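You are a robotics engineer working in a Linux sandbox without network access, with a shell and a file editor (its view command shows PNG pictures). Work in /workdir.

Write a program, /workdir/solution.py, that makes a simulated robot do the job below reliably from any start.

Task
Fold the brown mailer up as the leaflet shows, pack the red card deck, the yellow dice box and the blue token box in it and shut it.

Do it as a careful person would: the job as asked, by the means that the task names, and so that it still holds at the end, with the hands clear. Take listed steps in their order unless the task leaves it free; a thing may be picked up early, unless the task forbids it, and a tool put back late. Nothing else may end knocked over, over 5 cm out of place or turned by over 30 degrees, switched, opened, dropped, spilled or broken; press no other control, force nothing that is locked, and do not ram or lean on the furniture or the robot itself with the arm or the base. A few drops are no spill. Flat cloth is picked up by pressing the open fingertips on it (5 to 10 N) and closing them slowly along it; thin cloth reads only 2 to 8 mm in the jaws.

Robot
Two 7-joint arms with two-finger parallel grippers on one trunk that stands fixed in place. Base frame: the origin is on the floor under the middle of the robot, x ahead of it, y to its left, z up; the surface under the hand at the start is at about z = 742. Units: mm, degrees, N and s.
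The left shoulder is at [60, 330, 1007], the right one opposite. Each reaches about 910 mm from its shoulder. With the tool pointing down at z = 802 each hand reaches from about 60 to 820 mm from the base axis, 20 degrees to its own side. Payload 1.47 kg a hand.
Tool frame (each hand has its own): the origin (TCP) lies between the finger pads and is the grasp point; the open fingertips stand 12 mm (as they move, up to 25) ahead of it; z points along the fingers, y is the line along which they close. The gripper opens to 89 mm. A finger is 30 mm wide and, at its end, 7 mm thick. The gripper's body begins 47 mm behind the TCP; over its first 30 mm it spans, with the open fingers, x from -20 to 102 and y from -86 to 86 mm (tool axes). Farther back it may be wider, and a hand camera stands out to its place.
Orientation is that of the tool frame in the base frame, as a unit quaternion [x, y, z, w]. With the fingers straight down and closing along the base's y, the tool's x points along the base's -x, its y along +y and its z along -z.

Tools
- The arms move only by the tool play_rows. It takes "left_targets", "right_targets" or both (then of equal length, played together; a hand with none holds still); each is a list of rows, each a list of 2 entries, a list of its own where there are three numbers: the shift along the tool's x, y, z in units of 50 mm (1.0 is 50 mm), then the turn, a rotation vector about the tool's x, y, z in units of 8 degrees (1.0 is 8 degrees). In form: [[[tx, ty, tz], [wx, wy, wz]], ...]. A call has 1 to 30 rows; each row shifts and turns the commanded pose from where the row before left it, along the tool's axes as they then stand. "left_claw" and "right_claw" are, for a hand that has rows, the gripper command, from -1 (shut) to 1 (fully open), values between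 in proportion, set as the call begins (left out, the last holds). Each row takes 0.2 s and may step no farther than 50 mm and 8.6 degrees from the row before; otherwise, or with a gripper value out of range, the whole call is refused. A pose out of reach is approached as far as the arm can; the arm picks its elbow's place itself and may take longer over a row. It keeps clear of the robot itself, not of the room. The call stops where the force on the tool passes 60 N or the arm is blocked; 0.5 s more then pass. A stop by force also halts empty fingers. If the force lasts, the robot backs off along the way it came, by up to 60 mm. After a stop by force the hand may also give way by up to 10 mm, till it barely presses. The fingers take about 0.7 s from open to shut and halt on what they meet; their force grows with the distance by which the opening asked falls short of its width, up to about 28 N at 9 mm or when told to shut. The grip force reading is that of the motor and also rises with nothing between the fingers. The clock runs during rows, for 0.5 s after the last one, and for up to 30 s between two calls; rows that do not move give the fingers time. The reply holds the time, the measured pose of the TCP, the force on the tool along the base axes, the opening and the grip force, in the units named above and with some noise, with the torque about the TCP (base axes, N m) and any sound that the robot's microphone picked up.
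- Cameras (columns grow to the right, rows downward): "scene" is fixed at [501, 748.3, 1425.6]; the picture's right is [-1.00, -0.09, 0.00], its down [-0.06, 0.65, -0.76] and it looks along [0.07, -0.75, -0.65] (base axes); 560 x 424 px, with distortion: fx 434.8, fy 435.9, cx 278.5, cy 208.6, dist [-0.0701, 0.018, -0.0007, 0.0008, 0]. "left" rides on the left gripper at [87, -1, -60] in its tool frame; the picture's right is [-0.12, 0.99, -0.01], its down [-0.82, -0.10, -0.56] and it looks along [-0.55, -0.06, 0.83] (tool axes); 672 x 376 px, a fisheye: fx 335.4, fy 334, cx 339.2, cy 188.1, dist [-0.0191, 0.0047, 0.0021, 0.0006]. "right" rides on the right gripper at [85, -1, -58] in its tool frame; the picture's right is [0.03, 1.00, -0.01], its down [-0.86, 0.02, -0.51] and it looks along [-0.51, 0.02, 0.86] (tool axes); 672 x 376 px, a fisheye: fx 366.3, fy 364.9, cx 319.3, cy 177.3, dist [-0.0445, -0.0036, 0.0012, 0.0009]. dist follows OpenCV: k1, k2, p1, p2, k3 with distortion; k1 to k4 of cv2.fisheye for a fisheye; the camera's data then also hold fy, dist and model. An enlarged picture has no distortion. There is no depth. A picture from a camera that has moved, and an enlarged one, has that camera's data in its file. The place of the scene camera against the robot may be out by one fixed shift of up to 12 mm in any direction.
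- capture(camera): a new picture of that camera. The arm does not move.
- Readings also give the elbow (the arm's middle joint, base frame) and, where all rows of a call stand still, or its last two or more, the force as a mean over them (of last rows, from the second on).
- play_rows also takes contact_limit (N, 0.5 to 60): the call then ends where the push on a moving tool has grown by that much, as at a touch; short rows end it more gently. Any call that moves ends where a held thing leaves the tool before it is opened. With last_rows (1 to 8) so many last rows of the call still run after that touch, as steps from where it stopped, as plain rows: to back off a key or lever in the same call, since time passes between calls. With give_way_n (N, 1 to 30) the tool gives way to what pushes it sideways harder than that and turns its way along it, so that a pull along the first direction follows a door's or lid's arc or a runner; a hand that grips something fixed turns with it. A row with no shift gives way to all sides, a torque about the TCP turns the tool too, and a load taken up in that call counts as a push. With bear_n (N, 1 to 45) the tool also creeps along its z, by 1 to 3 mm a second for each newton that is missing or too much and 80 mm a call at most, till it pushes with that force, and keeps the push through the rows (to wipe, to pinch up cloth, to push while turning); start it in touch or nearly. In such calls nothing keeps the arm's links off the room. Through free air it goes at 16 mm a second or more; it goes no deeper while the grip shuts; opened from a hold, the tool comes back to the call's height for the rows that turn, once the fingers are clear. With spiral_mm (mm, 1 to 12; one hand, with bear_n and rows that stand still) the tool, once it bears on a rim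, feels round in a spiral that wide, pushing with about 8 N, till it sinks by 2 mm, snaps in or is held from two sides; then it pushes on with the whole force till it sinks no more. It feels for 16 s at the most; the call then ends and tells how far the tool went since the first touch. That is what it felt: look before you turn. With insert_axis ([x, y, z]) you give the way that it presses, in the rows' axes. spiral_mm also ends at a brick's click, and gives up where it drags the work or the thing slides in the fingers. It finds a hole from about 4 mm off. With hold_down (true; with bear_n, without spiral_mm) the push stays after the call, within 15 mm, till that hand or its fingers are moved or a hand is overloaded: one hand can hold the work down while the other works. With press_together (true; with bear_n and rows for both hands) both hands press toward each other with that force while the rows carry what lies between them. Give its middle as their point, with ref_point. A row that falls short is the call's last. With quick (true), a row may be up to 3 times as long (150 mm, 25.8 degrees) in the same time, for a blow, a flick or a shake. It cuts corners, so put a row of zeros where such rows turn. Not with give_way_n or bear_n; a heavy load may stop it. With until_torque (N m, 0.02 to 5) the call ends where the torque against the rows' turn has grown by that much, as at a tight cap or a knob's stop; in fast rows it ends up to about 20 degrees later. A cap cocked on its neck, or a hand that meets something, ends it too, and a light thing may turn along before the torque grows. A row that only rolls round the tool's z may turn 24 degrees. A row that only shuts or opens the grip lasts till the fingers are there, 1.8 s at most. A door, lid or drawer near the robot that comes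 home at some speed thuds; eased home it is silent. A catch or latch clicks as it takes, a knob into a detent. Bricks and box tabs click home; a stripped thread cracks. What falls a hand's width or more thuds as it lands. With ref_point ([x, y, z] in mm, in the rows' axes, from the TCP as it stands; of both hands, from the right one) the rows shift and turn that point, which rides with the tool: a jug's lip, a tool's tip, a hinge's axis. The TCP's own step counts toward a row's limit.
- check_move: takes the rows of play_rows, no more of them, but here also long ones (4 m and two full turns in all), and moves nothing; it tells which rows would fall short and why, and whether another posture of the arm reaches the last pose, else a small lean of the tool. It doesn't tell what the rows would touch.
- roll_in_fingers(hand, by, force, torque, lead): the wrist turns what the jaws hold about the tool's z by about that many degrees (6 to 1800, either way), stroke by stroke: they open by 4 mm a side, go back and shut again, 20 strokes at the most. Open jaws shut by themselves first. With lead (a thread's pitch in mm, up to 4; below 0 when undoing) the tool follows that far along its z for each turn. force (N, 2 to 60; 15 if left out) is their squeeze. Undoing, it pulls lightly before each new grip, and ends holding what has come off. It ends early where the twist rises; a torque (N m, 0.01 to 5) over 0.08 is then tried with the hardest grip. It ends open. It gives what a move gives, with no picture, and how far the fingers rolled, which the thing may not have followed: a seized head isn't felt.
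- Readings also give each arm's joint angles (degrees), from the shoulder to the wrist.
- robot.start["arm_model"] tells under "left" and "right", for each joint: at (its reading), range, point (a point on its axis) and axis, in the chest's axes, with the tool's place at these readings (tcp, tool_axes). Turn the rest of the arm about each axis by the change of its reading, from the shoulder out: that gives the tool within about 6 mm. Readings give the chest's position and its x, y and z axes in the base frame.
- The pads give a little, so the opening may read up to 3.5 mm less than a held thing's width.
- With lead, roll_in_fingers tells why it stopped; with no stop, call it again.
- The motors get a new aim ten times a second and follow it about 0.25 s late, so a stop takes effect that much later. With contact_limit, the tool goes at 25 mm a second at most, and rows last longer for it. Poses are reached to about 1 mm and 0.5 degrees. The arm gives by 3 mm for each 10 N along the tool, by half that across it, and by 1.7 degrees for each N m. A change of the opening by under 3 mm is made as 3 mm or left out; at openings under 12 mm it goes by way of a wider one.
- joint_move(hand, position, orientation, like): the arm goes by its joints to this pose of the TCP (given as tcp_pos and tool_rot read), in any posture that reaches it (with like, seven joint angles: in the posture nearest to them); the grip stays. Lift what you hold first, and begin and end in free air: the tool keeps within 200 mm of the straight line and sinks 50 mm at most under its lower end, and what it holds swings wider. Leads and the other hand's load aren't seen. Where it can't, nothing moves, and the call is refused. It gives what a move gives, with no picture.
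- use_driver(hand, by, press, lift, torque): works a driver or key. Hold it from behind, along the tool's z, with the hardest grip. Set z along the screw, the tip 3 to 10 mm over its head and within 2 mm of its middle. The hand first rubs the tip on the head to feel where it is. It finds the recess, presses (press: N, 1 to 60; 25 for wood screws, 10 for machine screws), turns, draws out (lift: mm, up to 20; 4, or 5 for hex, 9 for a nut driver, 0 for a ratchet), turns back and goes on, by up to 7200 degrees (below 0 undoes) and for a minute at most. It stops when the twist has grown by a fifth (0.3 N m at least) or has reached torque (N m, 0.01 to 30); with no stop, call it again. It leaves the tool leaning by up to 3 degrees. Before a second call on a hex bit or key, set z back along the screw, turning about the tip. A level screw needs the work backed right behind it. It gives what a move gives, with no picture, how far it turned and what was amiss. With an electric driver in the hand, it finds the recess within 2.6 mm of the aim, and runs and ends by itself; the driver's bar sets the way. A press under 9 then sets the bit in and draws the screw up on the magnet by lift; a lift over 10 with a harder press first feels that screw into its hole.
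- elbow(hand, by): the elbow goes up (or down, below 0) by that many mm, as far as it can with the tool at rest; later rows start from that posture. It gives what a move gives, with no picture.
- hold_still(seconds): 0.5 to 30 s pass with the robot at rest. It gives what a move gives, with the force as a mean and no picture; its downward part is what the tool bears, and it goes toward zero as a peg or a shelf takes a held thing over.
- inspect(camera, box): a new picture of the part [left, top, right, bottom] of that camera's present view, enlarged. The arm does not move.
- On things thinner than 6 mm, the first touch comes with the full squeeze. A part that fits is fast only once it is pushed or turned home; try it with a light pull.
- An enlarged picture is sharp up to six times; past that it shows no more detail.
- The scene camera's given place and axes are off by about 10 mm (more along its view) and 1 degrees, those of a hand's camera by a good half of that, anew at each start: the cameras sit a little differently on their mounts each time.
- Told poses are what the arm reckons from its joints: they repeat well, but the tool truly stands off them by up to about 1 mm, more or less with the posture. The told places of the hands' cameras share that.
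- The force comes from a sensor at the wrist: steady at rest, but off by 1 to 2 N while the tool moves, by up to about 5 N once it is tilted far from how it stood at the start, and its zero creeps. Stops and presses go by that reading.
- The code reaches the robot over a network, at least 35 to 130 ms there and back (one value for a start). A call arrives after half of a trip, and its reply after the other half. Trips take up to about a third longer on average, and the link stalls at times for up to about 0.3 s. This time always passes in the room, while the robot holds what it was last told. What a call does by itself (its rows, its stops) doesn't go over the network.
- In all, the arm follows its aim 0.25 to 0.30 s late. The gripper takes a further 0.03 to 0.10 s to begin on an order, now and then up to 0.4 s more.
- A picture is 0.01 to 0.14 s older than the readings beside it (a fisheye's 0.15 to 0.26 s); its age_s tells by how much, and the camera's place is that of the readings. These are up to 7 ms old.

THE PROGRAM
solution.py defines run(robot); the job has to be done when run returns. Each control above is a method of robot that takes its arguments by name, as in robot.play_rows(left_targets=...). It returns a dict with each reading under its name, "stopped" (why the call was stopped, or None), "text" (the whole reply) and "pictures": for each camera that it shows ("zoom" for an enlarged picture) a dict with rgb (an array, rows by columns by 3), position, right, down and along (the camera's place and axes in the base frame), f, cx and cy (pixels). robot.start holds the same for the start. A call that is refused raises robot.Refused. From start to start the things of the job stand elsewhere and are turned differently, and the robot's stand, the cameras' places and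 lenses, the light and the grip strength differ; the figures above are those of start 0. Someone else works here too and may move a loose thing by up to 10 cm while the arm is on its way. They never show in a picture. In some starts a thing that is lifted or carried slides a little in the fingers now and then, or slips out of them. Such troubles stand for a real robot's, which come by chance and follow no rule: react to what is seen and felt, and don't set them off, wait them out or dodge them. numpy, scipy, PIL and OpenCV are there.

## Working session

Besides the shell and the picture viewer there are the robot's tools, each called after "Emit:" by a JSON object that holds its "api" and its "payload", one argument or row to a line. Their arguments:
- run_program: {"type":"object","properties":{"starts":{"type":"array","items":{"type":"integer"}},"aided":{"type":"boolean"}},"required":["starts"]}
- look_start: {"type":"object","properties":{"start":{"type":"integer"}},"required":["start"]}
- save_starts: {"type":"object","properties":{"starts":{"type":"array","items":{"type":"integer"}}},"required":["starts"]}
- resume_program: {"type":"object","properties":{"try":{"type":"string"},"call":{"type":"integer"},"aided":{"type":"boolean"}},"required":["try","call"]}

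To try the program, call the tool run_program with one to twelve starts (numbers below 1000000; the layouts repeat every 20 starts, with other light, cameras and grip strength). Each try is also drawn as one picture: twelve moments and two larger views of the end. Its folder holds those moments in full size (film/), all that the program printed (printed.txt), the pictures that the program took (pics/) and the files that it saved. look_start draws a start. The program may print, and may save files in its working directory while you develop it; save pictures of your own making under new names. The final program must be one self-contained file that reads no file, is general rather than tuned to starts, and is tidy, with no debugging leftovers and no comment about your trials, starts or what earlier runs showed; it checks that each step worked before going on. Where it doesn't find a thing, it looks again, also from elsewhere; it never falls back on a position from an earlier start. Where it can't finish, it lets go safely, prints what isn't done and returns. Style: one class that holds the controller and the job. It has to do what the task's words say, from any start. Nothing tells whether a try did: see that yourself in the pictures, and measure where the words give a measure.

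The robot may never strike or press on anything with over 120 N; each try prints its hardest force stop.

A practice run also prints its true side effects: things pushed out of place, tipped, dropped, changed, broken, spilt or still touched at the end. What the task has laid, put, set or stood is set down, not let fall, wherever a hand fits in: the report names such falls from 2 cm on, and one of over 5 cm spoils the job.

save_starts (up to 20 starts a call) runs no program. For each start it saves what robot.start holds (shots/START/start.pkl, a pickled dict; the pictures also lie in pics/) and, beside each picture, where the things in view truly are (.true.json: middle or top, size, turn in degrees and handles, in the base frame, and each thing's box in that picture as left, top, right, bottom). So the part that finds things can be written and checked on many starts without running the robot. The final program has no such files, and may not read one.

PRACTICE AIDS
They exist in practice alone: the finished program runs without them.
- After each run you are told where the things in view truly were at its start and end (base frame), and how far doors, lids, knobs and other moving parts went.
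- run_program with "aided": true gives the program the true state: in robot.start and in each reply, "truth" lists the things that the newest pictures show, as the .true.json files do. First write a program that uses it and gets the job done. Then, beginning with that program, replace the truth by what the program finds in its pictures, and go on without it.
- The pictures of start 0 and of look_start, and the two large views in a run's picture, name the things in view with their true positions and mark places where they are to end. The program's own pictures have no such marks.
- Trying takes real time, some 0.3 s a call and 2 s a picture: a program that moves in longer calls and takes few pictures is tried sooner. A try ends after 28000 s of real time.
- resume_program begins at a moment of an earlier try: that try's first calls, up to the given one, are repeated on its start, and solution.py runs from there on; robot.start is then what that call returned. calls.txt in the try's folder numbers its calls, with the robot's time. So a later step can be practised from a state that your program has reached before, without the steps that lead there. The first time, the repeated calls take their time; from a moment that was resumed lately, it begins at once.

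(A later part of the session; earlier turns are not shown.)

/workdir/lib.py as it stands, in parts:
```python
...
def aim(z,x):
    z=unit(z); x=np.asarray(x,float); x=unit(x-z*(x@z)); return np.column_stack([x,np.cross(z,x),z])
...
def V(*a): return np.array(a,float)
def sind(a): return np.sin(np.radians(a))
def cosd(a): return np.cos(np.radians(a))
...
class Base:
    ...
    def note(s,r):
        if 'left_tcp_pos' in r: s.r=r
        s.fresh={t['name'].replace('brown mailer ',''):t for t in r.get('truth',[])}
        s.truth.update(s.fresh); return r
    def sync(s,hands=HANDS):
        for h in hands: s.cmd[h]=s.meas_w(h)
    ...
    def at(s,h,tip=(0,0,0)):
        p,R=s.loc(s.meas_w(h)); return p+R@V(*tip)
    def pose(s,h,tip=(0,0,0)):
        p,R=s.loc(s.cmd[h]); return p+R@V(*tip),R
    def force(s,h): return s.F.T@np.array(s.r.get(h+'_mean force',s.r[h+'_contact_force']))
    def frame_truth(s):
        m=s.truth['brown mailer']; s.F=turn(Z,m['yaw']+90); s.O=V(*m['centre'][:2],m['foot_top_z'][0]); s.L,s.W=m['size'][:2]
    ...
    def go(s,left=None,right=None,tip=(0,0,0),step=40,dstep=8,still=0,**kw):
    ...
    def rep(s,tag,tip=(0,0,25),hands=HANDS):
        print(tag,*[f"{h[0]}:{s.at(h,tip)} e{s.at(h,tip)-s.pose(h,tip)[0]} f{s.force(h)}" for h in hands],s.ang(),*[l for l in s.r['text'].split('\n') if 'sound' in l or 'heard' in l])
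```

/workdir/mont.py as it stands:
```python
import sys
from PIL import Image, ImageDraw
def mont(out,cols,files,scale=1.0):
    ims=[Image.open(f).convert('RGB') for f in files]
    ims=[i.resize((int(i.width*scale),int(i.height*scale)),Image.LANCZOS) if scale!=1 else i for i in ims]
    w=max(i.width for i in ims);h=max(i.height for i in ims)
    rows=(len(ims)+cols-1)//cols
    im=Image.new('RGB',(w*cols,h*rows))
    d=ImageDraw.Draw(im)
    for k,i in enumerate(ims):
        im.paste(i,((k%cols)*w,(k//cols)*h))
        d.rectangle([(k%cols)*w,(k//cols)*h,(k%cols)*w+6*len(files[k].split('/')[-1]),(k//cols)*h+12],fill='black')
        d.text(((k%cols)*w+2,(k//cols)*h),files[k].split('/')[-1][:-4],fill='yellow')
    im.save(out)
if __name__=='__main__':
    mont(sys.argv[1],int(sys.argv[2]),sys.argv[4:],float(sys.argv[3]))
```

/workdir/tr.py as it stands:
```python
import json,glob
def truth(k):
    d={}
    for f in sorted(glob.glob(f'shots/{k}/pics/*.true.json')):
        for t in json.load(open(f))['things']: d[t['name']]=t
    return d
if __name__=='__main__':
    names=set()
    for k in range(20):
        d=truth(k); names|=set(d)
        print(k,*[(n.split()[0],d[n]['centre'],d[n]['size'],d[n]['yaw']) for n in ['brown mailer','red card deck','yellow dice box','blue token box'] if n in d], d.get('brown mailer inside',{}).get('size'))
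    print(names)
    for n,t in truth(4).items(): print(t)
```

```bash
cd /workdir; head -5 runs/007_start1/printed.txt; ls -l --time-style=full-iso runs/007_start1 runs/006_start1 | cut -c30-; python3 mont.py v/a.png 3 0.8 runs/007_start1/film/0[0-2]*
```

```text
press l:[-156.8   50.1    9.7] e[-0.8  0.1 -0.3] f[-0.1  0.  -0.2] r:[ -15.  -128.5  -10.1] e[0. 0. 0.] f[-5.6 -2.8 15.5]  M=[0. 0. 2.] -93.0 t0
  stopped: stopped in row 11 (left hand): the force on the tool changed by as much as 
edge l:[-127.1   50.1    0.2] e[0. 0. 0.] f[-0.1 -0.  -0.2] r:[   0.1 -128.4  -10.1] e[0.2 0.1 0. ] f[-6.5 -3.2 19.9]  M=[0. 0. 2.] -93.0 t0
0 l:[-126.7   50.3    0.1] e[-0.5  0.3 -0.4] f[-0.1  0.1 -0. ]  M=[0. 0. 2.] -93.0 t0
10 l:[-125.7   50.    13. ] e[-0.5 -0.  -0. ] f[-0.1 -0.  -0.1] FW=1 M=[1.  0.1 2. ] -93.0 t0


285 1970-01-01 00:00:00.000000000 +0000 calls.txt
096 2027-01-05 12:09:15.101130233 +0000 film
261 1970-01-01 00:00:00.000000000 +0000 film.png
096 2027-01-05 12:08:52.590564405 +0000 pics
807 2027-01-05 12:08:51.909129125 +0000 printed.txt
177 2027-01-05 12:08:04.330578282 +0000 solution.py



634 1970-01-01 00:00:00.000000000 +0000 calls.txt
096 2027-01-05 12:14:50.773146280 +0000 film
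855 1970-01-01 00:00:00.000000000 +0000 film.png
096 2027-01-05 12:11:01.082979124 +0000 pics
881 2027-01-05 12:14:25.629869792 +0000 printed.txt
148 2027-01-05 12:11:00.785906651 +0000 solution.py
```

View /workdir/v/a.png

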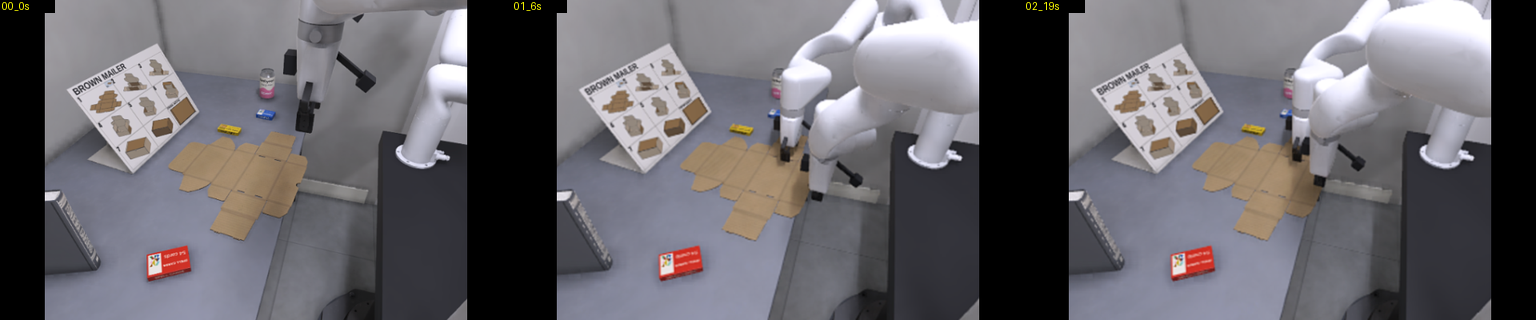

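```bash
cd /workdir
cat > e1.py <<'E'
def run(robot):
    s=Base(robot); s.scene=robot.start['pictures']['scene']; s.frame_truth(); T=(-15,0,25)
    D=aim(-Z,-X); H=72; w=54; LH=['left']
    s.go(left=(V(-w-H-10,50,10),D),right=(V(0,-110,-3),D),right_claw=1,left_claw=-1,tip=T)
    s.go(right=s.pose('right'),still=6,bear_n=25,hold_down=True); s.sync(['right']); s.rep('press')
    s.go(left=(V(-w-H-8,50,.5),D),tip=T)
    s.go(left=(V(-w-H+15,50,.5),D),tip=T,step=2,contact_limit=2); s.rep('edge',T)
    x=s.at('left',T)[0]; r=-x-w-3
    for a in (0,10,20,30,40,50):
        s.go(left=(V(-w-r*cosd(a),50,.5+r*sind(a)),D),tip=T,step=4,still=0); s.rep(a,T,LH)
    if s.fresh['front wall']['now']<20: return
    def push(a,h):
        return (V(-w-h/np.tan(np.radians(a))-1.5,50,h+1.5),D)
    s.go(left=push(60,35),tip=T,step=5,still=3); s.rep('p60',T,LH); print(s.r['left_mean force'])
    s.go(left=(V(-w-70,50,8),D),tip=T,step=8,still=3); s.rep('rel',T,LH)
    for a in (45,60,75,88):
        s.go(left=push(a,30),tip=T,step=8,still=4); s.rep(f'p{a}',T,LH); print(s.r['left_mean force'])
    s.go(left=(V(-w-70,50,8),D),tip=T,step=10,still=3); s.rep('rel',T,LH); print(s.r['left_mean force'])
    s.note(robot.hold_still(seconds=5)); s.rep('5s',T,LH)
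    s.go(left=push(88,45),tip=T,step=10,still=3); s.rep('p88',T,LH)
    s.note(robot.hold_still(seconds=8))
    s.go(left=(V(-w-70,50,15),D),tip=T,step=10,still=3); s.rep('rel',T,LH)
    for a in (105,120,135,150):
        s.go(left=[push(88,50)]+[(V(-w-H*cosd(b),50,H*sind(b)-12),D) for b in range(90,a+1,15)],tip=T,step=10,still=4); s.rep(f'p{a}',T,LH); print(s.r['left_mean force'])
        s.go(left=[(V(-w-H*cosd(b),50,H*sind(b)-12),D) for b in range(a,89,-15)]+[(V(-w-60,50,30),D)],tip=T,step=12,still=3); s.rep('rel',T,LH)
    s.note(robot.hold_still(seconds=15)); s.rep('15s',T,LH)
E
cat lib.py e1.py > solution.py
```

```text
(no output)
```

Emit:
{"api": "run_program", "payload": {
  "starts": [1],
  "aided": true
}}

```text
start 1: the program ran to its end; ended at 15 s after 10 calls; force stops 0; side effects: order is still touched; order right side is still touched; picture: runs/008_start1/film.png
truly, at the start (base frame, mm): brown mailer middle [529.0, -87.0, 732.0], turned -93.0 degrees; red card deck middle [639.0, 283.0, 739.0], turned 34.0 degrees; brown mailer inside top [533.0, -88.0, 733.0], turned -93.0 degrees; yellow dice box middle [715.0, -290.0, 738.0], turned -2.0 degrees; blue token box middle [616.0, -442.0, 738.0], turned -3.0 degrees; brown mailer left front ear middle [446.0, 36.0, 732.0], turned to -0.0 degrees (shut 90.0, open 0.0); brown mailer right inner wall middle [517.0, -300.0, 732.0], turned to 0.0 degrees (shut 90.0, open 0.0); brown mailer front wall middle [439.0, -82.0, 732.0], turned to -0.0 degrees (shut 90.0, open 0.0); brown mailer left outer wall middle [536.0, 46.0, 732.0], turned to -0.0 degrees (shut 90.0, open 0.0); brown mailer left wall top middle [539.0, 86.0, 732.0], turned to 0.0 degrees (shut 90.0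, open 0.0); brown mailer right wall top middle [519.0, -261.0, 732.0], turned to 0.0 degrees (shut 90.0, open 0.0); brown mailer left inner wall middle [541.0, 125.0, 732.0], turned to 0.0 degrees (shut 90.0, open 0.0); brown mailer right front ear middle [433.0, -200.0, 732.0], turned to -0.0 degrees (shut 90.0, open 0.0); brown mailer right outer wall middle [521.0, -221.0, 732.0], turned to -0.0 degrees (shut 90.0, open 0.0); brown mailer left back ear middle [625.0, 26.0, 732.0], turned to 0.0 degrees (shut 90.0, open 0.0); brown mailer right back ear middle [612.0, -210.0, 732.0], turned to 0.0 degrees (shut 90.0, open 0.0)
truly, at the end (base frame, mm): brown mailer middle [531.0, -87.0, 732.0], turned -94.0 degrees; red card deck middle [639.0, 283.0, 739.0], turned 34.0 degrees; brown mailer inside top [534.0, -87.0, 733.0], turned -94.0 degrees; yellow dice box middle [715.0, -290.0, 738.0], turned -2.0 degrees; blue token box middle [616.0, -442.0, 738.0], turned -3.0 degrees; brown mailer right outer wall middle [522.0, -221.0, 732.0], turned to -0.0 degrees (shut 90.0, open 0.0); brown mailer right wall top middle [520.0, -260.0, 732.0], turned to 0.2 degrees (shut 90.0, open 0.0); brown mailer right front ear middle [434.0, -199.0, 732.0], turned to 0.0 degrees (shut 90.0, open 0.0); brown mailer front wall middle [440.0, -81.0, 732.0], turned to 0.5 degrees (shut 90.0, open 0.0); brown mailer right back ear middle [613.0, -210.0, 732.0], turned to 0.0 degrees (shut 90.0, open 0.0); brown mailer right inner wall middle [517.0, -300.0, 732.0], turned to -0.0 degrees (shut 90.0, open 0.0); brown mailer left front ear middle [449.0, 37.0, 732.0], turned to 0.0 degrees (shut 90.0, open 0.0); brown mailer back wall middle [621.0, -93.0, 732.0], turned to -0.0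 degrees (shut 90.0, open 0.0); brown mailer left outer wall middle [539.0, 47.0, 732.0], turned to -0.0 degrees (shut 90.0, open 0.0); brown mailer left wall top middle [541.0, 87.0, 732.0], turned to 0.0 degrees (shut 90.0, open 0.0); brown mailer right lid wing middle [703.0, -211.0, 732.0], turned to 0.0 degrees (shut 90.0, open 0.0)
truly, parts that move: brown mailer left front ear turns from 90 (shut) to 0 (open) degrees: -0 at the start, -0 to -0 on the way, 0 at the end; brown mailer right inner wall turns from 90 (shut) to 0 (open) degrees: 0 at the start, 0 to 0 on the way, -0 at the end; brown mailer front wall turns from 90 (shut) to 0 (open) degrees: -0 at the start, -0 to 0.5 on the way, 0.5 at the end; brown mailer left outer wall turns from 90 (shut) to 0 (open) degrees: -0 at the start, -0 to -0 on the way, -0 at the end; brown mailer left wall top turns from 90 (shut) to 0 (open) degrees: 0 at the start, 0 to 0 on the way, 0 at the end; brown mailer right wall top turns from 90 (shut) to 0 (open) degrees: 0 at the start, 0 to 0.2 on the way, 0.2 at the end; brown mailer left inner wall turns from 90 (shut) to 0 (open) degrees: 0 at the start, 0 to 0 on the way, 0 at the end; brown mailer right front ear turns from 90 (shut) to 0 (open) degrees: -0 at the start, -0 to -0 on the way, 0 at the end
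press l:[-152.2   50.1    9.5] e[-1.2  0.1 -0.5] f[-0.1  0.1 -0.4] r:[ -14.6 -109.2  -10.1] e[0. 0. 0.] f[-5.8 -4.4 18.7]  M=[0. 0. 2.] -93.0 t0
  stopped: stopped in row 6 (left hand): the force on the tool changed by as much as w
edge l:[-126.8   50.2    0.9] e[0. 0. 0.] f[-0.2  0.1 -0.2] r:[   0.4 -109.2  -10. ] e[0. 0. 0.] f[-7.  -5.3 24.4]  M=[0. 0. 2.] -93.0 t0
0 l:[-126.2   50.    -0.4] e[-2.4 -0.  -0.9] f[-3.8  0.8  1.3]  M=[1.  0.1 2. ] -93.0 t0
10 l:[-122.5   49.9   11.9] e[ 0.3 -0.1 -0.7] f[-0.1 -0.   0.1]  M=[2.  0.1 2. ] -94.0 t0
20 l:[-118.9   49.4   23.2] e[ 0.6 -0.6 -1.2] f[-0.   0.1 -0.3]  M=[2.  0.1 2. ] -94.0 t0
30 l:[-113.9   49.6   34.9] e[ 0.5 -0.4 -0.5] f[-0.1 -0.  -0.4]  M=[2.  0.1 2. ] -94.0 t0
40 l:[-107.    50.1   44.7] e[ 0.4  0.1 -0.7] f[ 0.1  0.2 -0.1]  M=[2.  0.1 2. ] -94.0 t0
50 l:[-99.3  49.5  53.2] e[-0.5 -0.5 -0.8] f[ 0.1  0.2 -0.2]  M=[2.  0.1 2. ] -94.0 t0
```

```bash
cd /workdir; python3 - <<'E'
s=open('e1.py').read()
s=s.replace("T=(-15,0,25)","T=(0,-7,25)").replace("D=aim(-Z,-X);","D=aim(-Z,-Y);").replace("right=(V(0,-110,-3),D)","right=(V(180,45,-3),aim(-Z,Y))")
open('e1.py','w').write(s)
E
cat lib.py e1.py > solution.py
```

```text
(no output)
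```

Emit:
{"api": "run_program", "payload": {
  "starts": [1],
  "aided": true
}}

```text
start 1: the program ran to its end; ended at 16 s after 10 calls; force stops 0; side effects: order lid is still touched; order flap is still touched; picture: runs/009_start1/film.png
truly, at the start (base frame, mm): brown mailer middle [529.0, -87.0, 732.0], turned -93.0 degrees; red card deck middle [639.0, 283.0, 739.0], turned 34.0 degrees; brown mailer inside top [533.0, -88.0, 733.0], turned -93.0 degrees; yellow dice box middle [715.0, -290.0, 738.0], turned -2.0 degrees; blue token box middle [616.0, -442.0, 738.0], turned -3.0 degrees; brown mailer left front ear middle [446.0, 36.0, 732.0], turned to -0.0 degrees (shut 90.0, open 0.0); brown mailer right inner wall middle [517.0, -300.0, 732.0], turned to 0.0 degrees (shut 90.0, open 0.0); brown mailer front wall middle [439.0, -82.0, 732.0], turned to -0.0 degrees (shut 90.0, open 0.0); brown mailer left outer wall middle [536.0, 46.0, 732.0], turned to -0.0 degrees (shut 90.0, open 0.0); brown mailer left wall top middle [539.0, 86.0, 732.0], turned to 0.0 degrees (shut 90.0, open 0.0); brown mailer right wall top middle [519.0, -261.0, 732.0], turned to 0.0 degrees (shut 90.0, open 0.0); brown mailer left inner wall middle [541.0, 125.0, 732.0], turned to 0.0 degrees (shut 90.0, open 0.0); brown mailer right front ear middle [433.0, -200.0, 732.0], turned to -0.0 degrees (shut 90.0, open 0.0); brown mailer right outer wall middle [521.0, -221.0, 732.0], turned to -0.0 degrees (shut 90.0, open 0.0); brown mailer left back ear middle [625.0, 26.0, 732.0], turned to 0.0 degrees (shut 90.0, open 0.0); brown mailer right back ear middle [612.0, -210.0, 732.0], turned to 0.0 degrees (shut 90.0, open 0.0)
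truly, at the end (base frame, mm): brown mailer middle [530.0, -87.0, 733.0], turned -93.0 degrees; red card deck middle [639.0, 283.0, 739.0], turned 34.0 degrees; brown mailer inside top [534.0, -87.0, 734.0], turned -93.0 degrees; yellow dice box middle [715.0, -290.0, 738.0], turned -2.0 degrees; blue token box middle [616.0, -442.0, 738.0], turned -3.0 degrees; brown mailer lid middle [710.0, -97.0, 732.0], turned to 0.3 degrees (shut 90.0, open 0.0); brown mailer left lid wing middle [715.0, 16.0, 732.0], turned to 0.1 degrees (shut 90.0, open 0.0); brown mailer front wall middle [440.0, -82.0, 732.0], turned to -1.2 degrees (shut 90.0, open 0.0); brown mailer left front ear middle [447.0, 36.0, 732.0], turned to 0.2 degrees (shut 90.0, open 0.0); brown mailer tuck flap middle [795.0, -102.0, 732.0], turned to 0.0 degrees (shut 90.0, open 0.0); brown mailer back wall middle [621.0, -92.0, 732.0], turned to -0.0 degrees (shut 90.0, open 0.0); brown mailer left back ear middle [626.0, 26.0, 732.0], turned to 0.0 degrees (shut 90.0, open 0.0); brown mailer left outer wall middle [537.0, 47.0, 733.0], turned to 0.0 degrees (shut 90.0, open 0.0); brown mailer right lid wing middle [703.0, -210.0, 732.0], turned to 0.0 degrees (shut 90.0, open 0.0); brown mailer right front ear middle [434.0, -200.0, 732.0], turned to 0.0 degrees (shut 90.0, open 0.0); brown mailer left wall top middle [539.0, 86.0, 733.0], turned to 0.0 degrees (shut 90.0, open 0.0)
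truly, parts that move: brown mailer left front ear turns from 90 (shut) to 0 (open) degrees: -0 at the start, -0 to 0.2 on the way, 0.2 at the end; brown mailer right inner wall turns from 90 (shut) to 0 (open) degrees: 0 at the start, 0 to 0 on the way, 0 at the end; brown mailer front wall turns from 90 (shut) to 0 (open) degrees: -0 at the start, -1.3 to -0 on the way, -1.2 at the end; brown mailer left outer wall turns from 90 (shut) to 0 (open) degrees: -0 at the start, -0 to -0 on the way, 0 at the end; brown mailer left wall top turns from 90 (shut) to 0 (open) degrees: 0 at the start, 0 to 0 on the way, 0 at the end; brown mailer right wall top turns from 90 (shut) to 0 (open) degrees: 0 at the start, 0 to 0 on the way, 0 at the end; brown mailer left inner wall turns from 90 (shut) to 0 (open) degrees: 0 at the start, 0 to 0 on the way, 0 at the end; brown mailer right front ear turns from 90 (shut) to 0 (open) degrees: -0 at the start, -0 to -0 on the way, 0 at the end
press l:[-143.7   50.2    9.5] e[-0.7  0.2 -0.5] f[-0.   0.  -0.1] r:[188.   46.  -10.2] e[0. 0. 0.] f[-6.  -3.9 15.3]  M=[1.  0.1 2. ] -93.0 t0
  stopped: stopped in row 7 (left hand): the force on the tool changed by as much as w
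edge l:[-124.7   49.5    1.6] e[0. 0. 0.] f[ 0.3 -0.6  2.8] r:[181.1  45.9 -10.2] e[0.1 0.  0. ] f[-8.7 -6.  25.1] FW=-1 M=[1.  0.1 2. ] -93.0 t0
0 l:[-124.3   49.1    1.3] e[-2.7 -0.9  0.8] f[-4.   0.6  6.1] FW=-1 M=[1.  0.1 3. ] -93.0 t0
10 l:[-121.8   50.4   10.3] e[-1.2  0.4 -2. ] f[-0.   0.1 -0.2] FW=-1 M=[1.  0.1 3. ] -93.0 t0
  text: ['left hand out of reach, approached as far as the arm can: row 1 (row 1: the arm would meet the other arm; short by 3.0 mm and 0.0 degrees)']
20 l:[-121.5   50.6   10.6] e[0. 0. 0.] f[ 0.1  0.2 -0.1] FW=-1 M=[1.  0.1 3. ] -93.0 t0
  text: ['left hand out of reach, approached as far as the arm can: row 1 (row 1: the arm would meet the other arm; short by 4.0 mm and 0.0 degrees)']
30 l:[-121.9   50.6   10.9] e[0. 0. 0.] f[-0.1  0.3  0. ] FW=-1 M=[1.  0.1 3. ] -93.0 t0
  text: ['left hand out of reach, approached as far as the arm can: row 1 (row 1: the arm would meet the other arm; short by 4.0 mm and 0.0 degrees)']
40 l:[-121.9   50.5   10.9] e[0. 0. 0.] f[-0.   0.3 -0.2] FW=-1 M=[1.  0.1 3. ] -93.0 t0
  text: ['left hand out of reach, approached as far as the arm can: row 1 (row 1: the arm would meet the other arm; short by 4.0 mm and 0.0 degrees)']
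50 l:[-121.9   50.5   10.9] e[0. 0. 0.] f[-0.1  0.3 -0.1] FW=-1 M=[1.  0.1 3. ] -93.0 t0
```

```bash
cd /workdir; cat > e1.py <<'E'
def run(robot):
    s=Base(robot); s.scene=robot.start['pictures']['scene']; s.frame_truth(); T=(-15,0,25)
    D=aim(-Z,-X); H=72; w=54; LH=['left']; E=aim(V(sind(35),0,-cosd(35)),-X)
    s.go(left=(V(-w-H-10,40,10),E),right=(V(0,-120,-3),D),right_claw=1,left_claw=-1,tip=T)
    s.go(right=s.pose('right'),still=6,bear_n=25,hold_down=True); s.sync(['right']); s.rep('press')
    s.go(left=[(V(-w-H-8,40,-25),E),(V(-w-H+14,40,-22),E),(V(-w-H+16,40,-5),E),(V(-w-H+30,40,5),E),(V(-w-H+45,40,15),E)],tip=T,step=8); s.rep('under',T)
    if s.fresh['front wall']['now']<20: return
    def push(a,h):
        return (V(-w-h/np.tan(np.radians(a))-1.5,40,h+1.5),D)
    s.go(left=(V(-w-60,40,5),E),tip=T,step=8,still=3); s.rep('rel',T,LH)
    for a in (45,60,75,88):
        s.go(left=(V(-w-H*cosd(a)-1.5,40,H*sind(a)-20),D),tip=T,step=8,still=4); s.rep(f'p{a}',T,LH); print(s.r['left_mean force'])
    s.go(left=(V(-w-70,40,8),D),tip=T,step=10,still=3); s.rep('rel',T,LH); print(s.r['left_mean force'])
    s.note(robot.hold_still(seconds=5)); s.rep('5s',T,LH)
    s.go(left=push(88,45),tip=T,step=10,still=3); s.rep('p88',T,LH)
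    s.note(robot.hold_still(seconds=8))
    s.go(left=(V(-w-70,40,15),D),tip=T,step=10,still=3); s.rep('rel',T,LH)
    for a in (105,120,135,150):
        s.go(left=[push(88,50)]+[(V(-w-H*cosd(b),40,H*sind(b)-12),D) for b in range(90,a+1,15)],tip=T,step=10,still=4); s.rep(f'p{a}',T,LH); print(s.r['left_mean force'])
        s.go(left=[(V(-w-H*cosd(b),40,H*sind(b)-12),D) for b in range(a,89,-15)]+[(V(-w-60,40,30),D)],tip=T,step=12,still=3); s.rep('rel',T,LH)
    s.note(robot.hold_still(seconds=15)); s.rep('15s',T,LH)
E
sed -i 's/V(0,-120,-3)/V(0,-200,-3)/' e1.py
cat lib.py e1.py > solution.py
```

```text
(no output)
```

Emit:
{"api": "run_program", "payload": {
  "starts": [1],
  "aided": true
}}

```text
start 1: the program ran to its end; ended at 8 s after 3 calls; force stops 0; side effects: order table is still touched; order front is still touched; order right side is still touched; order right inner is still touched; picture: runs/010_start1/film.png
truly, at the start (base frame, mm): brown mailer middle [529.0, -87.0, 732.0], turned -93.0 degrees; red card deck middle [639.0, 283.0, 739.0], turned 34.0 degrees; brown mailer inside top [533.0, -88.0, 733.0], turned -93.0 degrees; yellow dice box middle [715.0, -290.0, 738.0], turned -2.0 degrees; blue token box middle [616.0, -442.0, 738.0], turned -3.0 degrees; brown mailer left front ear middle [446.0, 36.0, 732.0], turned to -0.0 degrees (shut 90.0, open 0.0); brown mailer right inner wall middle [517.0, -300.0, 732.0], turned to 0.0 degrees (shut 90.0, open 0.0); brown mailer front wall middle [439.0, -82.0, 732.0], turned to -0.0 degrees (shut 90.0, open 0.0); brown mailer left outer wall middle [536.0, 46.0, 732.0], turned to -0.0 degrees (shut 90.0, open 0.0); brown mailer left wall top middle [539.0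, 86.0, 732.0], turned to 0.0 degrees (shut 90.0, open 0.0); brown mailer right wall top middle [519.0, -261.0, 732.0], turned to 0.0 degrees (shut 90.0, open 0.0); brown mailer left inner wall middle [541.0, 125.0, 732.0], turned to 0.0 degrees (shut 90.0, open 0.0); brown mailer right front ear middle [433.0, -200.0, 732.0], turned to -0.0 degrees (shut 90.0, open 0.0); brown mailer right outer wall middle [521.0, -221.0, 732.0], turned to -0.0 degrees (shut 90.0, open 0.0); brown mailer left back ear middle [625.0, 26.0, 732.0], turned to 0.0 degrees (shut 90.0, open 0.0); brown mailer right back ear middle [612.0, -210.0, 732.0], turned to 0.0 degrees (shut 90.0, open 0.0)
truly, at the end (base frame, mm): brown mailer middle [535.0, -88.0, 742.0], turned -94.0 degrees; red card deck middle [639.0, 283.0, 739.0], turned 34.0 degrees; brown mailer inside top [539.0, -88.0, 743.0], turned -94.0 degrees; yellow dice box middle [715.0, -290.0, 738.0], turned -2.0 degrees; blue token box middle [616.0, -442.0, 738.0], turned -3.0 degrees; brown mailer right inner wall middle [518.0, -300.0, 732.0], turned to -0.1 degrees (shut 90.0, open 0.0); brown mailer right wall top middle [521.0, -261.0, 732.0], turned to 0.7 degrees (shut 90.0, open 0.0); brown mailer front wall middle [445.0, -81.0, 745.0], turned to 5.0 degrees (shut 90.0, open 0.0); brown mailer right outer wall middle [525.0, -221.0, 732.0], turned to 4.8 degrees (shut 90.0, open 0.0); brown mailer left front ear middle [455.0, 36.0, 756.0], turned to 0.0 degrees (shut 90.0, open 0.0); brown mailer right front ear middle [437.0, -199.0, 735.0], turned to 3.7 degrees (shut 90.0, open 0.0); brown mailer right back ear middle [615.0, -212.0, 733.0], turned to 4.1 degrees (shut 90.0, open 0.0); brown mailer left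 outer wall middle [545.0, 45.0, 755.0], turned to -0.0 degrees (shut 90.0, open 0.0); brown mailer left wall top middle [548.0, 85.0, 758.0], turned to -0.0 degrees (shut 90.0, open 0.0); brown mailer right lid wing middle [705.0, -214.0, 733.0], turned to 3.4 degrees (shut 90.0, open 0.0); brown mailer left inner wall middle [551.0, 123.0, 762.0], turned to -0.0 degrees (shut 90.0, open 0.0)
truly, parts that move: brown mailer left front ear turns from 90 (shut) to 0 (open) degrees: -0 at the start, -0 to -0 on the way, 0 at the end; brown mailer right inner wall turns from 90 (shut) to 0 (open) degrees: 0 at the start, -0.1 to 0 on the way, -0.1 at the end; brown mailer front wall turns from 90 (shut) to 0 (open) degrees: -0 at the start, -0 to 5 on the way, 5 at the end; brown mailer left outer wall turns from 90 (shut) to 0 (open) degrees: -0 at the start, -0 to -0 on the way, -0 at the end; brown mailer left wall top turns from 90 (shut) to 0 (open) degrees: 0 at the start, 0 to 0 on the way, -0 at the end; brown mailer right wall top turns from 90 (shut) to 0 (open) degrees: 0 at the start, 0 to 0.7 on the way, 0.7 at the end; brown mailer left inner wall turns from 90 (shut) to 0 (open) degrees: 0 at the start, 0 to 0 on the way, -0 at the end; brown mailer right front ear turns from 90 (shut) to 0 (open) degrees: -0 at the start, -0 to 3.7 on the way, 3.7 at the end
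press l:[-148.8   40.     1.5] e[-0.5 -0.   0.1] f[ 0.6 -0.6  0.4] r:[ -14.9 -199.9  -10.1] e[0. 0. 0.] f[-6.9 -4.  18.7]  M=[0. 0. 2.] -93.0 t0
under l:[-106.7   41.    -1.1] e[-25.7   1.  -16.1] f[-29.3   3.3 -14.3] r:[   1.8 -199.4  -10. ] e[1.7 0.5 0. ] f[-5.5 -3.8 25.2] FW=5 RBE=4 RFE=4 RLW=3 ROW=5 RWT=1 M=[ 6.  -0.7 12. ] -94.0 t5
```

```bash
cd /workdir; cat > e1.py <<'E'
def run(robot):
    s=Base(robot); s.scene=robot.start['pictures']['scene']; s.frame_truth(); T=(-15,0,25)
    D=aim(-Z,-X); H=72; w=54; LH=['right']; E=aim(V(sind(35),0,-cosd(35)),-X); y=-80
    s.go(right=(V(-w-H-10,y,25),E),left=(V(0,75,10),aim(V(0,-sind(25),-cosd(25)),-X)),right_claw=-1,left_claw=-1,tip=T)
    s.go(left=s.pose('left'),still=6,bear_n=15,hold_down=True); s.sync(['left']); s.rep('press')
    s.go(right=[(V(-w-H-8,y,-20),E),(V(-w-H+14,y,-18),E),(V(-w-H+16,y,19),E),(V(-w-H+35,y,22),E)],tip=T,step=8); s.rep('under',T)
    if s.fresh['front wall']['now']<20: return
    def push(a,h):
        return (V(-w-h/np.tan(np.radians(a))-1.5,y,h+1.5),D)
    mf=lambda:print(s.r['right_mean force'])
    for a in (45,60):
        s.go(right=(V(-w-H*cosd(a)-1.5,y,H*sind(a)-25),D),tip=T,step=8,still=4); s.rep(f'p{a}',T,LH); mf()
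    s.go(right=(V(-w-H-4,y,-8),D),tip=T,step=8,still=3); s.rep('rel',T,LH); mf()
    s.go(right=[(V(-w-H+14,y,-15),E),(V(-w-H+16,y,19),E),(V(-w-H+35,y,22),E)],tip=T,step=8)
    for a in (75,88):
        s.go(right=(V(-w-H*cosd(a)-1.5,y,H*sind(a)-20),D),tip=T,step=8,still=4); s.rep(f'p{a}',T,LH); mf()
    s.go(right=(V(-w-70,y,8),D),tip=T,step=10,still=3); s.rep('rel',T,LH); mf()
    s.note(robot.hold_still(seconds=5)); s.rep('5s',T,LH)
    s.go(right=push(88,45),tip=T,step=10,still=3); s.rep('p88',T,LH)
    s.note(robot.hold_still(seconds=8))
    s.go(right=(V(-w-70,y,15),D),tip=T,step=10,still=3); s.rep('rel',T,LH)
    for a in (105,120,135,150):
        s.go(right=[push(88,50)]+[(V(-w-H*cosd(b),y,H*sind(b)-12),D) for b in range(90,a+1,15)],tip=T,step=10,still=4); s.rep(f'p{a}',T,LH); mf()
        if np.linalg.norm(s.force('right'))>8: a=-a
        s.go(right=[(V(-w-H*cosd(b),y,H*sind(b)-12),D) for b in range(abs(a),89,-15)]+[(V(-w-60,y,30),D)],tip=T,step=12,still=3); s.rep('rel',T,LH)
        if a<0: break
    s.note(robot.hold_still(seconds=15)); s.rep('15s',T,LH)
E
cat lib.py e1.py > solution.py
```

```text
(no output)
```

Emit:
{"api": "run_program", "payload": {
  "starts": [1],
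  "aided": true
}}

```text
start 1: the program ran to its end; ended at 9 s after 3 calls; force stops 0; side effects: order is still touched; order front is still touched; picture: runs/011_start1/film.png
truly, at the start (base frame, mm): brown mailer middle [529.0, -87.0, 732.0], turned -93.0 degrees; red card deck middle [639.0, 283.0, 739.0], turned 34.0 degrees; brown mailer inside top [533.0, -88.0, 733.0], turned -93.0 degrees; yellow dice box middle [715.0, -290.0, 738.0], turned -2.0 degrees; blue token box middle [616.0, -442.0, 738.0], turned -3.0 degrees; brown mailer left front ear middle [446.0, 36.0, 732.0], turned to -0.0 degrees (shut 90.0, open 0.0); brown mailer right inner wall middle [517.0, -300.0, 732.0], turned to 0.0 degrees (shut 90.0, open 0.0); brown mailer front wall middle [439.0, -82.0, 732.0], turned to -0.0 degrees (shut 90.0, open 0.0); brown mailer left outer wall middle [536.0, 46.0, 732.0], turned to -0.0 degrees (shut 90.0, open 0.0); brown mailer left wall top middle [539.0, 86.0, 732.0], turned to 0.0 degrees (shut 90.0, open 0.0); brown mailer right wall top middle [519.0, -261.0, 732.0], turned to 0.0 degrees (shut 90.0, open 0.0); brown mailer left inner wall middle [541.0, 125.0, 732.0], turned to 0.0 degrees (shut 90.0, open 0.0); brown mailer right front ear middle [433.0, -200.0, 732.0], turned to -0.0 degrees (shut 90.0, open 0.0); brown mailer right outer wall middle [521.0, -221.0, 732.0], turned to -0.0 degrees (shut 90.0, open 0.0); brown mailer left back ear middle [625.0, 26.0, 732.0], turned to 0.0 degrees (shut 90.0, open 0.0); brown mailer right back ear middle [612.0, -210.0, 732.0], turned to 0.0 degrees (shut 90.0, open 0.0)
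truly, at the end (base frame, mm): brown mailer middle [545.0, -89.0, 737.0], turned -87.0 degrees; red card deck middle [639.0, 283.0, 739.0], turned 34.0 degrees; brown mailer inside top [549.0, -89.0, 739.0], turned -87.0 degrees; yellow dice box middle [715.0, -290.0, 738.0], turned -2.0 degrees; blue token box middle [616.0, -442.0, 738.0], turned -3.0 degrees; brown mailer left outer wall middle [538.0, 45.0, 732.0], turned to 3.3 degrees (shut 90.0, open 0.0); brown mailer right front ear middle [463.0, -210.0, 755.0], turned to 0.0 degrees (shut 90.0, open 0.0); brown mailer left front ear middle [452.0, 25.0, 742.0], turned to 1.8 degrees (shut 90.0, open 0.0); brown mailer front wall middle [456.0, -93.0, 748.0], turned to 17.2 degrees (shut 90.0, open 0.0); brown mailer left wall top middle [536.0, 85.0, 732.0], turned to 0.0 degrees (shut 90.0, open 0.0); brown mailer left back ear middle [628.0, 34.0, 732.0], turned to 3.0 degrees (shut 90.0, open 0.0); brown mailer back wall middle [636.0, -84.0, 738.0], turned to 0.2 degrees (shut 90.0, open 0.0); brown mailer left inner wall middle [534.0, 124.0, 732.0], turned to 0.0 degrees (shut 90.0, open 0.0); brown mailer right outer wall middle [552.0, -222.0, 745.0], turned to -0.0 degrees (shut 90.0, open 0.0); brown mailer right wall top middle [554.0, -262.0, 747.0], turned to -0.0 degrees (shut 90.0, open 0.0); brown mailer left lid wing middle [719.0, 33.0, 733.0], turned to 2.2 degrees (shut 90.0, open 0.0)
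truly, parts that move: brown mailer left front ear turns from 90 (shut) to 0 (open) degrees: -0 at the start, -0 to 1.8 on the way, 1.8 at the end; brown mailer right inner wall turns from 90 (shut) to 0 (open) degrees: 0 at the start, 0 to 0 on the way, 0 at the end; brown mailer front wall turns from 90 (shut) to 0 (open) degrees: -0 at the start, -0 to 17.2 on the way, 17.2 at the end; brown mailer left outer wall turns from 90 (shut) to 0 (open) degrees: -0 at the start, -0 to 3.3 on the way, 3.3 at the end; brown mailer left wall top turns from 90 (shut) to 0 (open) degrees: 0 at the start, 0 to 0 on the way, 0 at the end; brown mailer right wall top turns from 90 (shut) to 0 (open) degrees: 0 at the start, 0 to 0 on the way, -0 at the end; brown mailer left inner wall turns from 90 (shut) to 0 (open) degrees: 0 at the start, 0 to 0 on the way, 0 at the end; brown mailer right front ear turns from 90 (shut) to 0 (open) degrees: -0 at the start, -0 to -0 on the way, 0 at the end
press l:[-13.1  66.9   3.3] e[0. 0. 0.] f[-2.7  4.1  9.8] r:[-148.2  -80.5   16.8] e[ 0.  -0.5  0.4] f[0.2 0.7 0.8]  M=[ 3.2 -2.8  2. ] -93.0 t0
under l:[ 7.3 65.9  5. ] e[ 5.4 -1.   1.7] f[ 3.7  2.6 14.8] r:[-93.2 -81.8  20.6] e[-2.2 -1.8 -1.4] f[-4.  -2.8  0.4] FW=17 LBE=3 LFE=2 LLW=2 LOW=3 M=[16.1 -1.2  7. ] -87.0 t3
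```

```bash
cd /workdir; cat > e1.py <<'E'
def run(robot):
    s=Base(robot); s.scene=robot.start['pictures']['scene']; s.frame_truth(); T=(-15,0,25); T2=(-15,0,10)
    H=72; w=54; LH=['right']; E=aim(V(sind(40),0,-cosd(40)),-X); y=-40
    s.go(right=(V(-w-H-10,y,25),E),left=(V(-15,-10,12),aim(V(0,-sind(35),-cosd(35)),-X)),right_claw=-1,left_claw=-1,tip={'right':T,'left':(0,7,25)})
    R=s.pose('left')[1]
    s.go(left=(V(15,-10,5),R),tip=(0,7,25))
    s.go(left=s.pose('left'),still=6,bear_n=20,hold_down=True,insert_axis=(R.T@-Z).tolist()); s.sync(['left']); s.rep('press',(0,7,25))
    arc=lambda a,r:(V(-w-r*cosd(a)-1.5*sind(a),y,1.5+r*sind(a)-1.5*cosd(a)),E)
    def mf(tag): s.rep(tag,T,LH); print('   ',s.r['right_mean force'])
    s.go(right=[(V(-w-H-18,y,-8),E),(V(-w-H,y,-8),E)],tip=T2,step=10,still=3); mf('free')
    for a in (10,20,30,40,50):
        s.go(right=arc(a,H),tip=T2,step=8,still=3); mf(f'a{a}')
    if s.fresh['front wall']['now']<20: return
    s.go(right=[arc(a,H) for a in (40,30,20,10,0)],tip=T2,still=3); mf('rel')
    s.go(right=[arc(a,H) for a in (10,20,30,40,50)],tip=T2,still=3); mf('a50')
    for a in (70,90):
        s.go(right=[arc(a-10,H-15),arc(a,H-15)],tip=T,still=3); mf(f'a{a}')
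    s.note(robot.hold_still(seconds=6)); mf('6s')
    s.go(right=[arc(a,H-15) for a in (80,70,60,50,40,30,20)],tip=T,still=3); mf('rel')
    last=20
    for a in (110,130,150):
        s.go(right=[arc(b,H-15) for b in range(last+10,a+1,10)],tip=T,still=3); mf(f'a{a}')
        big=np.linalg.norm(s.force('right'))>8; last=40
        s.go(right=[arc(b,H-15) for b in range(a-10,last-1,-10)],tip=T,still=3); mf('rel')
        if big: break
    s.note(robot.hold_still(seconds=15)); mf('15s')
E
cat lib.py e1.py > solution.py
```

```text
(no output)
```

Emit:
{"api": "run_program", "payload": {
  "starts": [1],
  "aided": true
}}

```text
start 1: the program ran to its end; ended at 67 s after 22 calls; force stops 0; side effects: order is still touched; order front is still touched; picture: runs/012_start1/film.png
truly, at the start (base frame, mm): brown mailer middle [529.0, -87.0, 732.0], turned -93.0 degrees; red card deck middle [639.0, 283.0, 739.0], turned 34.0 degrees; brown mailer inside top [533.0, -88.0, 733.0], turned -93.0 degrees; yellow dice box middle [715.0, -290.0, 738.0], turned -2.0 degrees; blue token box middle [616.0, -442.0, 738.0], turned -3.0 degrees; brown mailer left front ear middle [446.0, 36.0, 732.0], turned to -0.0 degrees (shut 90.0, open 0.0); brown mailer right inner wall middle [517.0, -300.0, 732.0], turned to 0.0 degrees (shut 90.0, open 0.0); brown mailer front wall middle [439.0, -82.0, 732.0], turned to -0.0 degrees (shut 90.0, open 0.0); brown mailer left outer wall middle [536.0, 46.0, 732.0], turned to -0.0 degrees (shut 90.0, open 0.0); brown mailer left wall top middle [539.0, 86.0, 732.0], turned to 0.0 degrees (shut 90.0, open 0.0); brown mailer right wall top middle [519.0, -261.0, 732.0], turned to 0.0 degrees (shut 90.0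, open 0.0); brown mailer left inner wall middle [541.0, 125.0, 732.0], turned to 0.0 degrees (shut 90.0, open 0.0); brown mailer right front ear middle [433.0, -200.0, 732.0], turned to -0.0 degrees (shut 90.0, open 0.0); brown mailer right outer wall middle [521.0, -221.0, 732.0], turned to -0.0 degrees (shut 90.0, open 0.0); brown mailer left back ear middle [625.0, 26.0, 732.0], turned to 0.0 degrees (shut 90.0, open 0.0); brown mailer right back ear middle [612.0, -210.0, 732.0], turned to 0.0 degrees (shut 90.0, open 0.0)
truly, at the end (base frame, mm): brown mailer middle [536.0, -89.0, 732.0], turned -90.0 degrees; red card deck middle [639.0, 283.0, 739.0], turned 34.0 degrees; brown mailer inside top [540.0, -89.0, 733.0], turned -90.0 degrees; yellow dice box middle [715.0, -290.0, 738.0], turned -2.0 degrees; blue token box middle [616.0, -442.0, 738.0], turned -3.0 degrees; brown mailer front wall middle [477.0, -88.0, 768.0], turned to 81.5 degrees (shut 90.0, open 0.0); brown mailer back wall middle [627.0, -89.0, 732.0], turned to 0.0 degrees (shut 90.0, open 0.0); brown mailer right front ear middle [477.0, -207.0, 767.0], turned to 0.0 degrees (shut 90.0, open 0.0); brown mailer right outer wall middle [536.0, -223.0, 732.0], turned to 0.1 degrees (shut 90.0, open 0.0); brown mailer left outer wall middle [537.0, 45.0, 732.0], turned to 0.1 degrees (shut 90.0, open 0.0); brown mailer right back ear middle [626.0, -207.0, 732.0], turned to 0.0 degrees (shut 90.0, open 0.0); brown mailer left back ear middle [626.0, 29.0, 732.0], turned to 0.0 degrees (shut 90.0, open 0.0); brown mailer left front ear middle [477.0, 30.0, 767.0], turned to 0.0 degrees (shut 90.0, open 0.0); brown mailer lid middle [716.0, -89.0, 732.0], turned to -0.0 degrees (shut 90.0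, open 0.0); brown mailer right wall top middle [536.0, -262.0, 732.0], turned to -0.0 degrees (shut 90.0, open 0.0); brown mailer left wall top middle [537.0, 85.0, 732.0], turned to 0.0 degrees (shut 90.0, open 0.0)
truly, parts that move: brown mailer left front ear turns from 90 (shut) to 0 (open) degrees: -0 at the start, -0 to -0 on the way, 0 at the end; brown mailer right inner wall turns from 90 (shut) to 0 (open) degrees: 0 at the start, 0 to 0 on the way, 0 at the end; brown mailer front wall turns from 90 (shut) to 0 (open) degrees: -0 at the start, -0 to 128.2 on the way, 81.5 at the end; brown mailer left outer wall turns from 90 (shut) to 0 (open) degrees: -0 at the start, -0 to 0.1 on the way, 0.1 at the end; brown mailer left wall top turns from 90 (shut) to 0 (open) degrees: 0 at the start, 0 to 0 on the way, 0 at the end; brown mailer right wall top turns from 90 (shut) to 0 (open) degrees: 0 at the start, 0 to 0 on the way, -0 at the end; brown mailer left inner wall turns from 90 (shut) to 0 (open) degrees: 0 at the start, 0 to 0 on the way, 0 at the end; brown mailer right front ear turns from 90 (shut) to 0 (open) degrees: -0 at the start, -0 to -0 on the way, 0 at the end
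press l:[ 16.  -11.1  -0.2] e[0. 0. 0.] f[-5.2  5.  14.8] r:[-148.1  -33.    16. ] e[-0.6 -0.   0.7] f[0.3 1.  0.8]  M=[ 1.1 -0.9  2. ] -93.0 t0
free r:[-117.1  -39.4  -19.2] e[-0.7  0.6  0.3] f[0.4 1.  0.7]  M=[ 1.1 -0.9  2. ] -93.0 t0
    [0.47, 1.01, 0.74]
a10 r:[-116.9  -40.4    1.2] e[-1.3 -0.4  0.1] f[-0.9  0.4 -1.2] FW=8 M=[ 2.1 -1.9  2. ] -93.0 t0
    [-0.83, 0.48, -1.18]
a20 r:[-113.9  -40.2   13.3] e[-1.3 -0.2  0.1] f[-2.4 -0.7 -2.1] FW=17 M=[ 3.1 -1.8  2. ] -93.0 t0
    [-2.45, -0.6, -2.06]
a30 r:[-109.3  -40.1   24.1] e[-1.8 -0.1 -0.6] f[-2.2 -0.9 -1.6] FW=26 M=[ 3.1 -1.8  2. ] -93.0 t0
    [-2.25, -0.81, -1.65]
a40 r:[-102.8  -39.8   35.3] e[-2.3  0.2  0.1] f[-2.8 -1.  -1. ] FW=37 M=[ 3.1 -1.8  2. ] -93.0 t0
    [-2.87, -0.82, -1.03]
a50 r:[-93.8 -39.6  44.3] e[-2.   0.4  0.1] f[-3.2  0.6 -0.1] FW=47 M=[ 3.2 -2.8  2. ] -93.0 t0
    [-3.12, 0.76, -0.13]
rel r:[-117.2  -39.7  -11.3] e[-0.8  0.3  0.2] f[0.3 0.8 0.7] FW=21 M=[ 3.2 -2.8  2. ] -93.0 t0
    [0.39, 0.83, 0.74]
a50 r:[-93.9 -40.   44.2] e[-2.1  0.  -0. ] f[-2.3  0.9 -1. ] FW=47 M=[ 3.2 -2.8  2. ] -93.0 t0
    [-2.25, 0.99, -0.98]
a70 r:[-77.5 -40.   54.2] e[-2.5  0.  -0.3] f[-2.7  1.8 -1.3] FW=64 M=[ 3.2 -2.8  2. ] -93.0 t0
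    [-2.56, 1.98, -1.35]
a90 r:[-57.  -40.4  58.2] e[-1.5 -0.4 -0.3] f[-2.7  0.3  0.6] FW=82 M=[ 6.1 -2.7  2. ] -92.0 t0
    [-2.71, 0.45, 0.56]
6s r:[-57.  -40.5  58.2] e[-1.5 -0.5 -0.3] f[-2.4  0.3 -0.1] FW=82 M=[ 6.1 -2.7  2. ] -92.0 t0
    [-2.4, 0.39, -0.07]
rel r:[-109.3  -39.9   20.3] e[-1.2  0.1  0.7] f[0.2 1.  0.7] FW=72 M=[ 6.1 -2.7  2. ] -92.0 t0
    [0.3, 0.95, 0.75]
a110 r:[-37.6 -39.8  56.4] e[-1.6  0.2  0.9] f[-2.2  1.8  1.8] FW=102 M=[ 6.1 -2.7  2. ] -92.0 t0
    [-2.06, 1.94, 1.85]
rel r:[-99.4 -40.1  37.7] e[-0.8 -0.1  0.7] f[0.3 0.8 0.9] FW=73 M=[ 6.1 -2.7  2. ] -92.0 t0
    [0.38, 0.83, 0.89]
a130 r:[-19.9 -39.5  47.8] e[-1.4  0.5  1.7] f[-2.7  0.5  5.9] FW=122 M=[ 6.1 -2.7  2. ] -92.0 t0
    [-2.64, 0.61, 5.95]
rel r:[-99.3 -39.6  37.5] e[-0.6  0.4  0.5] f[0.3 0.8 0.7] FW=74 M=[ 6.1 -2.7  2. ] -92.0 t0
    [0.34, 0.81, 0.74]
a150 r:[-11.5 -38.7  44.2] e[-6.2  1.3 12.9] f[-21.9  -4.4  37.3] FW=128 M=[ 8.1 -1.6  2. ] -90.0 t0
    [-22.13, -3.27, 37.3]
rel r:[-99.2 -40.1  37.4] e[-0.6 -0.1  0.4] f[0.2 1.  0.8] FW=82 M=[ 8.1 -1.6  2. ] -90.0 t0
    [0.22, 0.94, 0.79]
15s r:[-99.2 -40.1  37.4] e[-0.6 -0.1  0.4] f[0.2 1.1 0.9] FW=82 M=[ 7.1 -1.6  2. ] -90.0 t0
    [0.23, 1.08, 0.94]
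```

```bash
cd /workdir; ls runs/012_start1/film; python3 - <<'E'
from PIL import Image
import glob
fs=sorted(glob.glob('runs/012_start1/film/*'))
im=Image.new('RGB',(1500,760))
for k,f in enumerate(fs[3:9]):
    im.paste(Image.open(f).crop((250,110,500,300)).resize((500,380),Image.LANCZOS),((k%3)*500,(k//3)*380))
im.save('v/a.png')
E
```

```text
00_0s.png
01_6s.png
02_12s.png
03_19s.png
04_24s.png
05_31s.png
06_31s.png
07_36s.png
08_42s.png
09_48s.png
10_67s.png
11_67s.png
```

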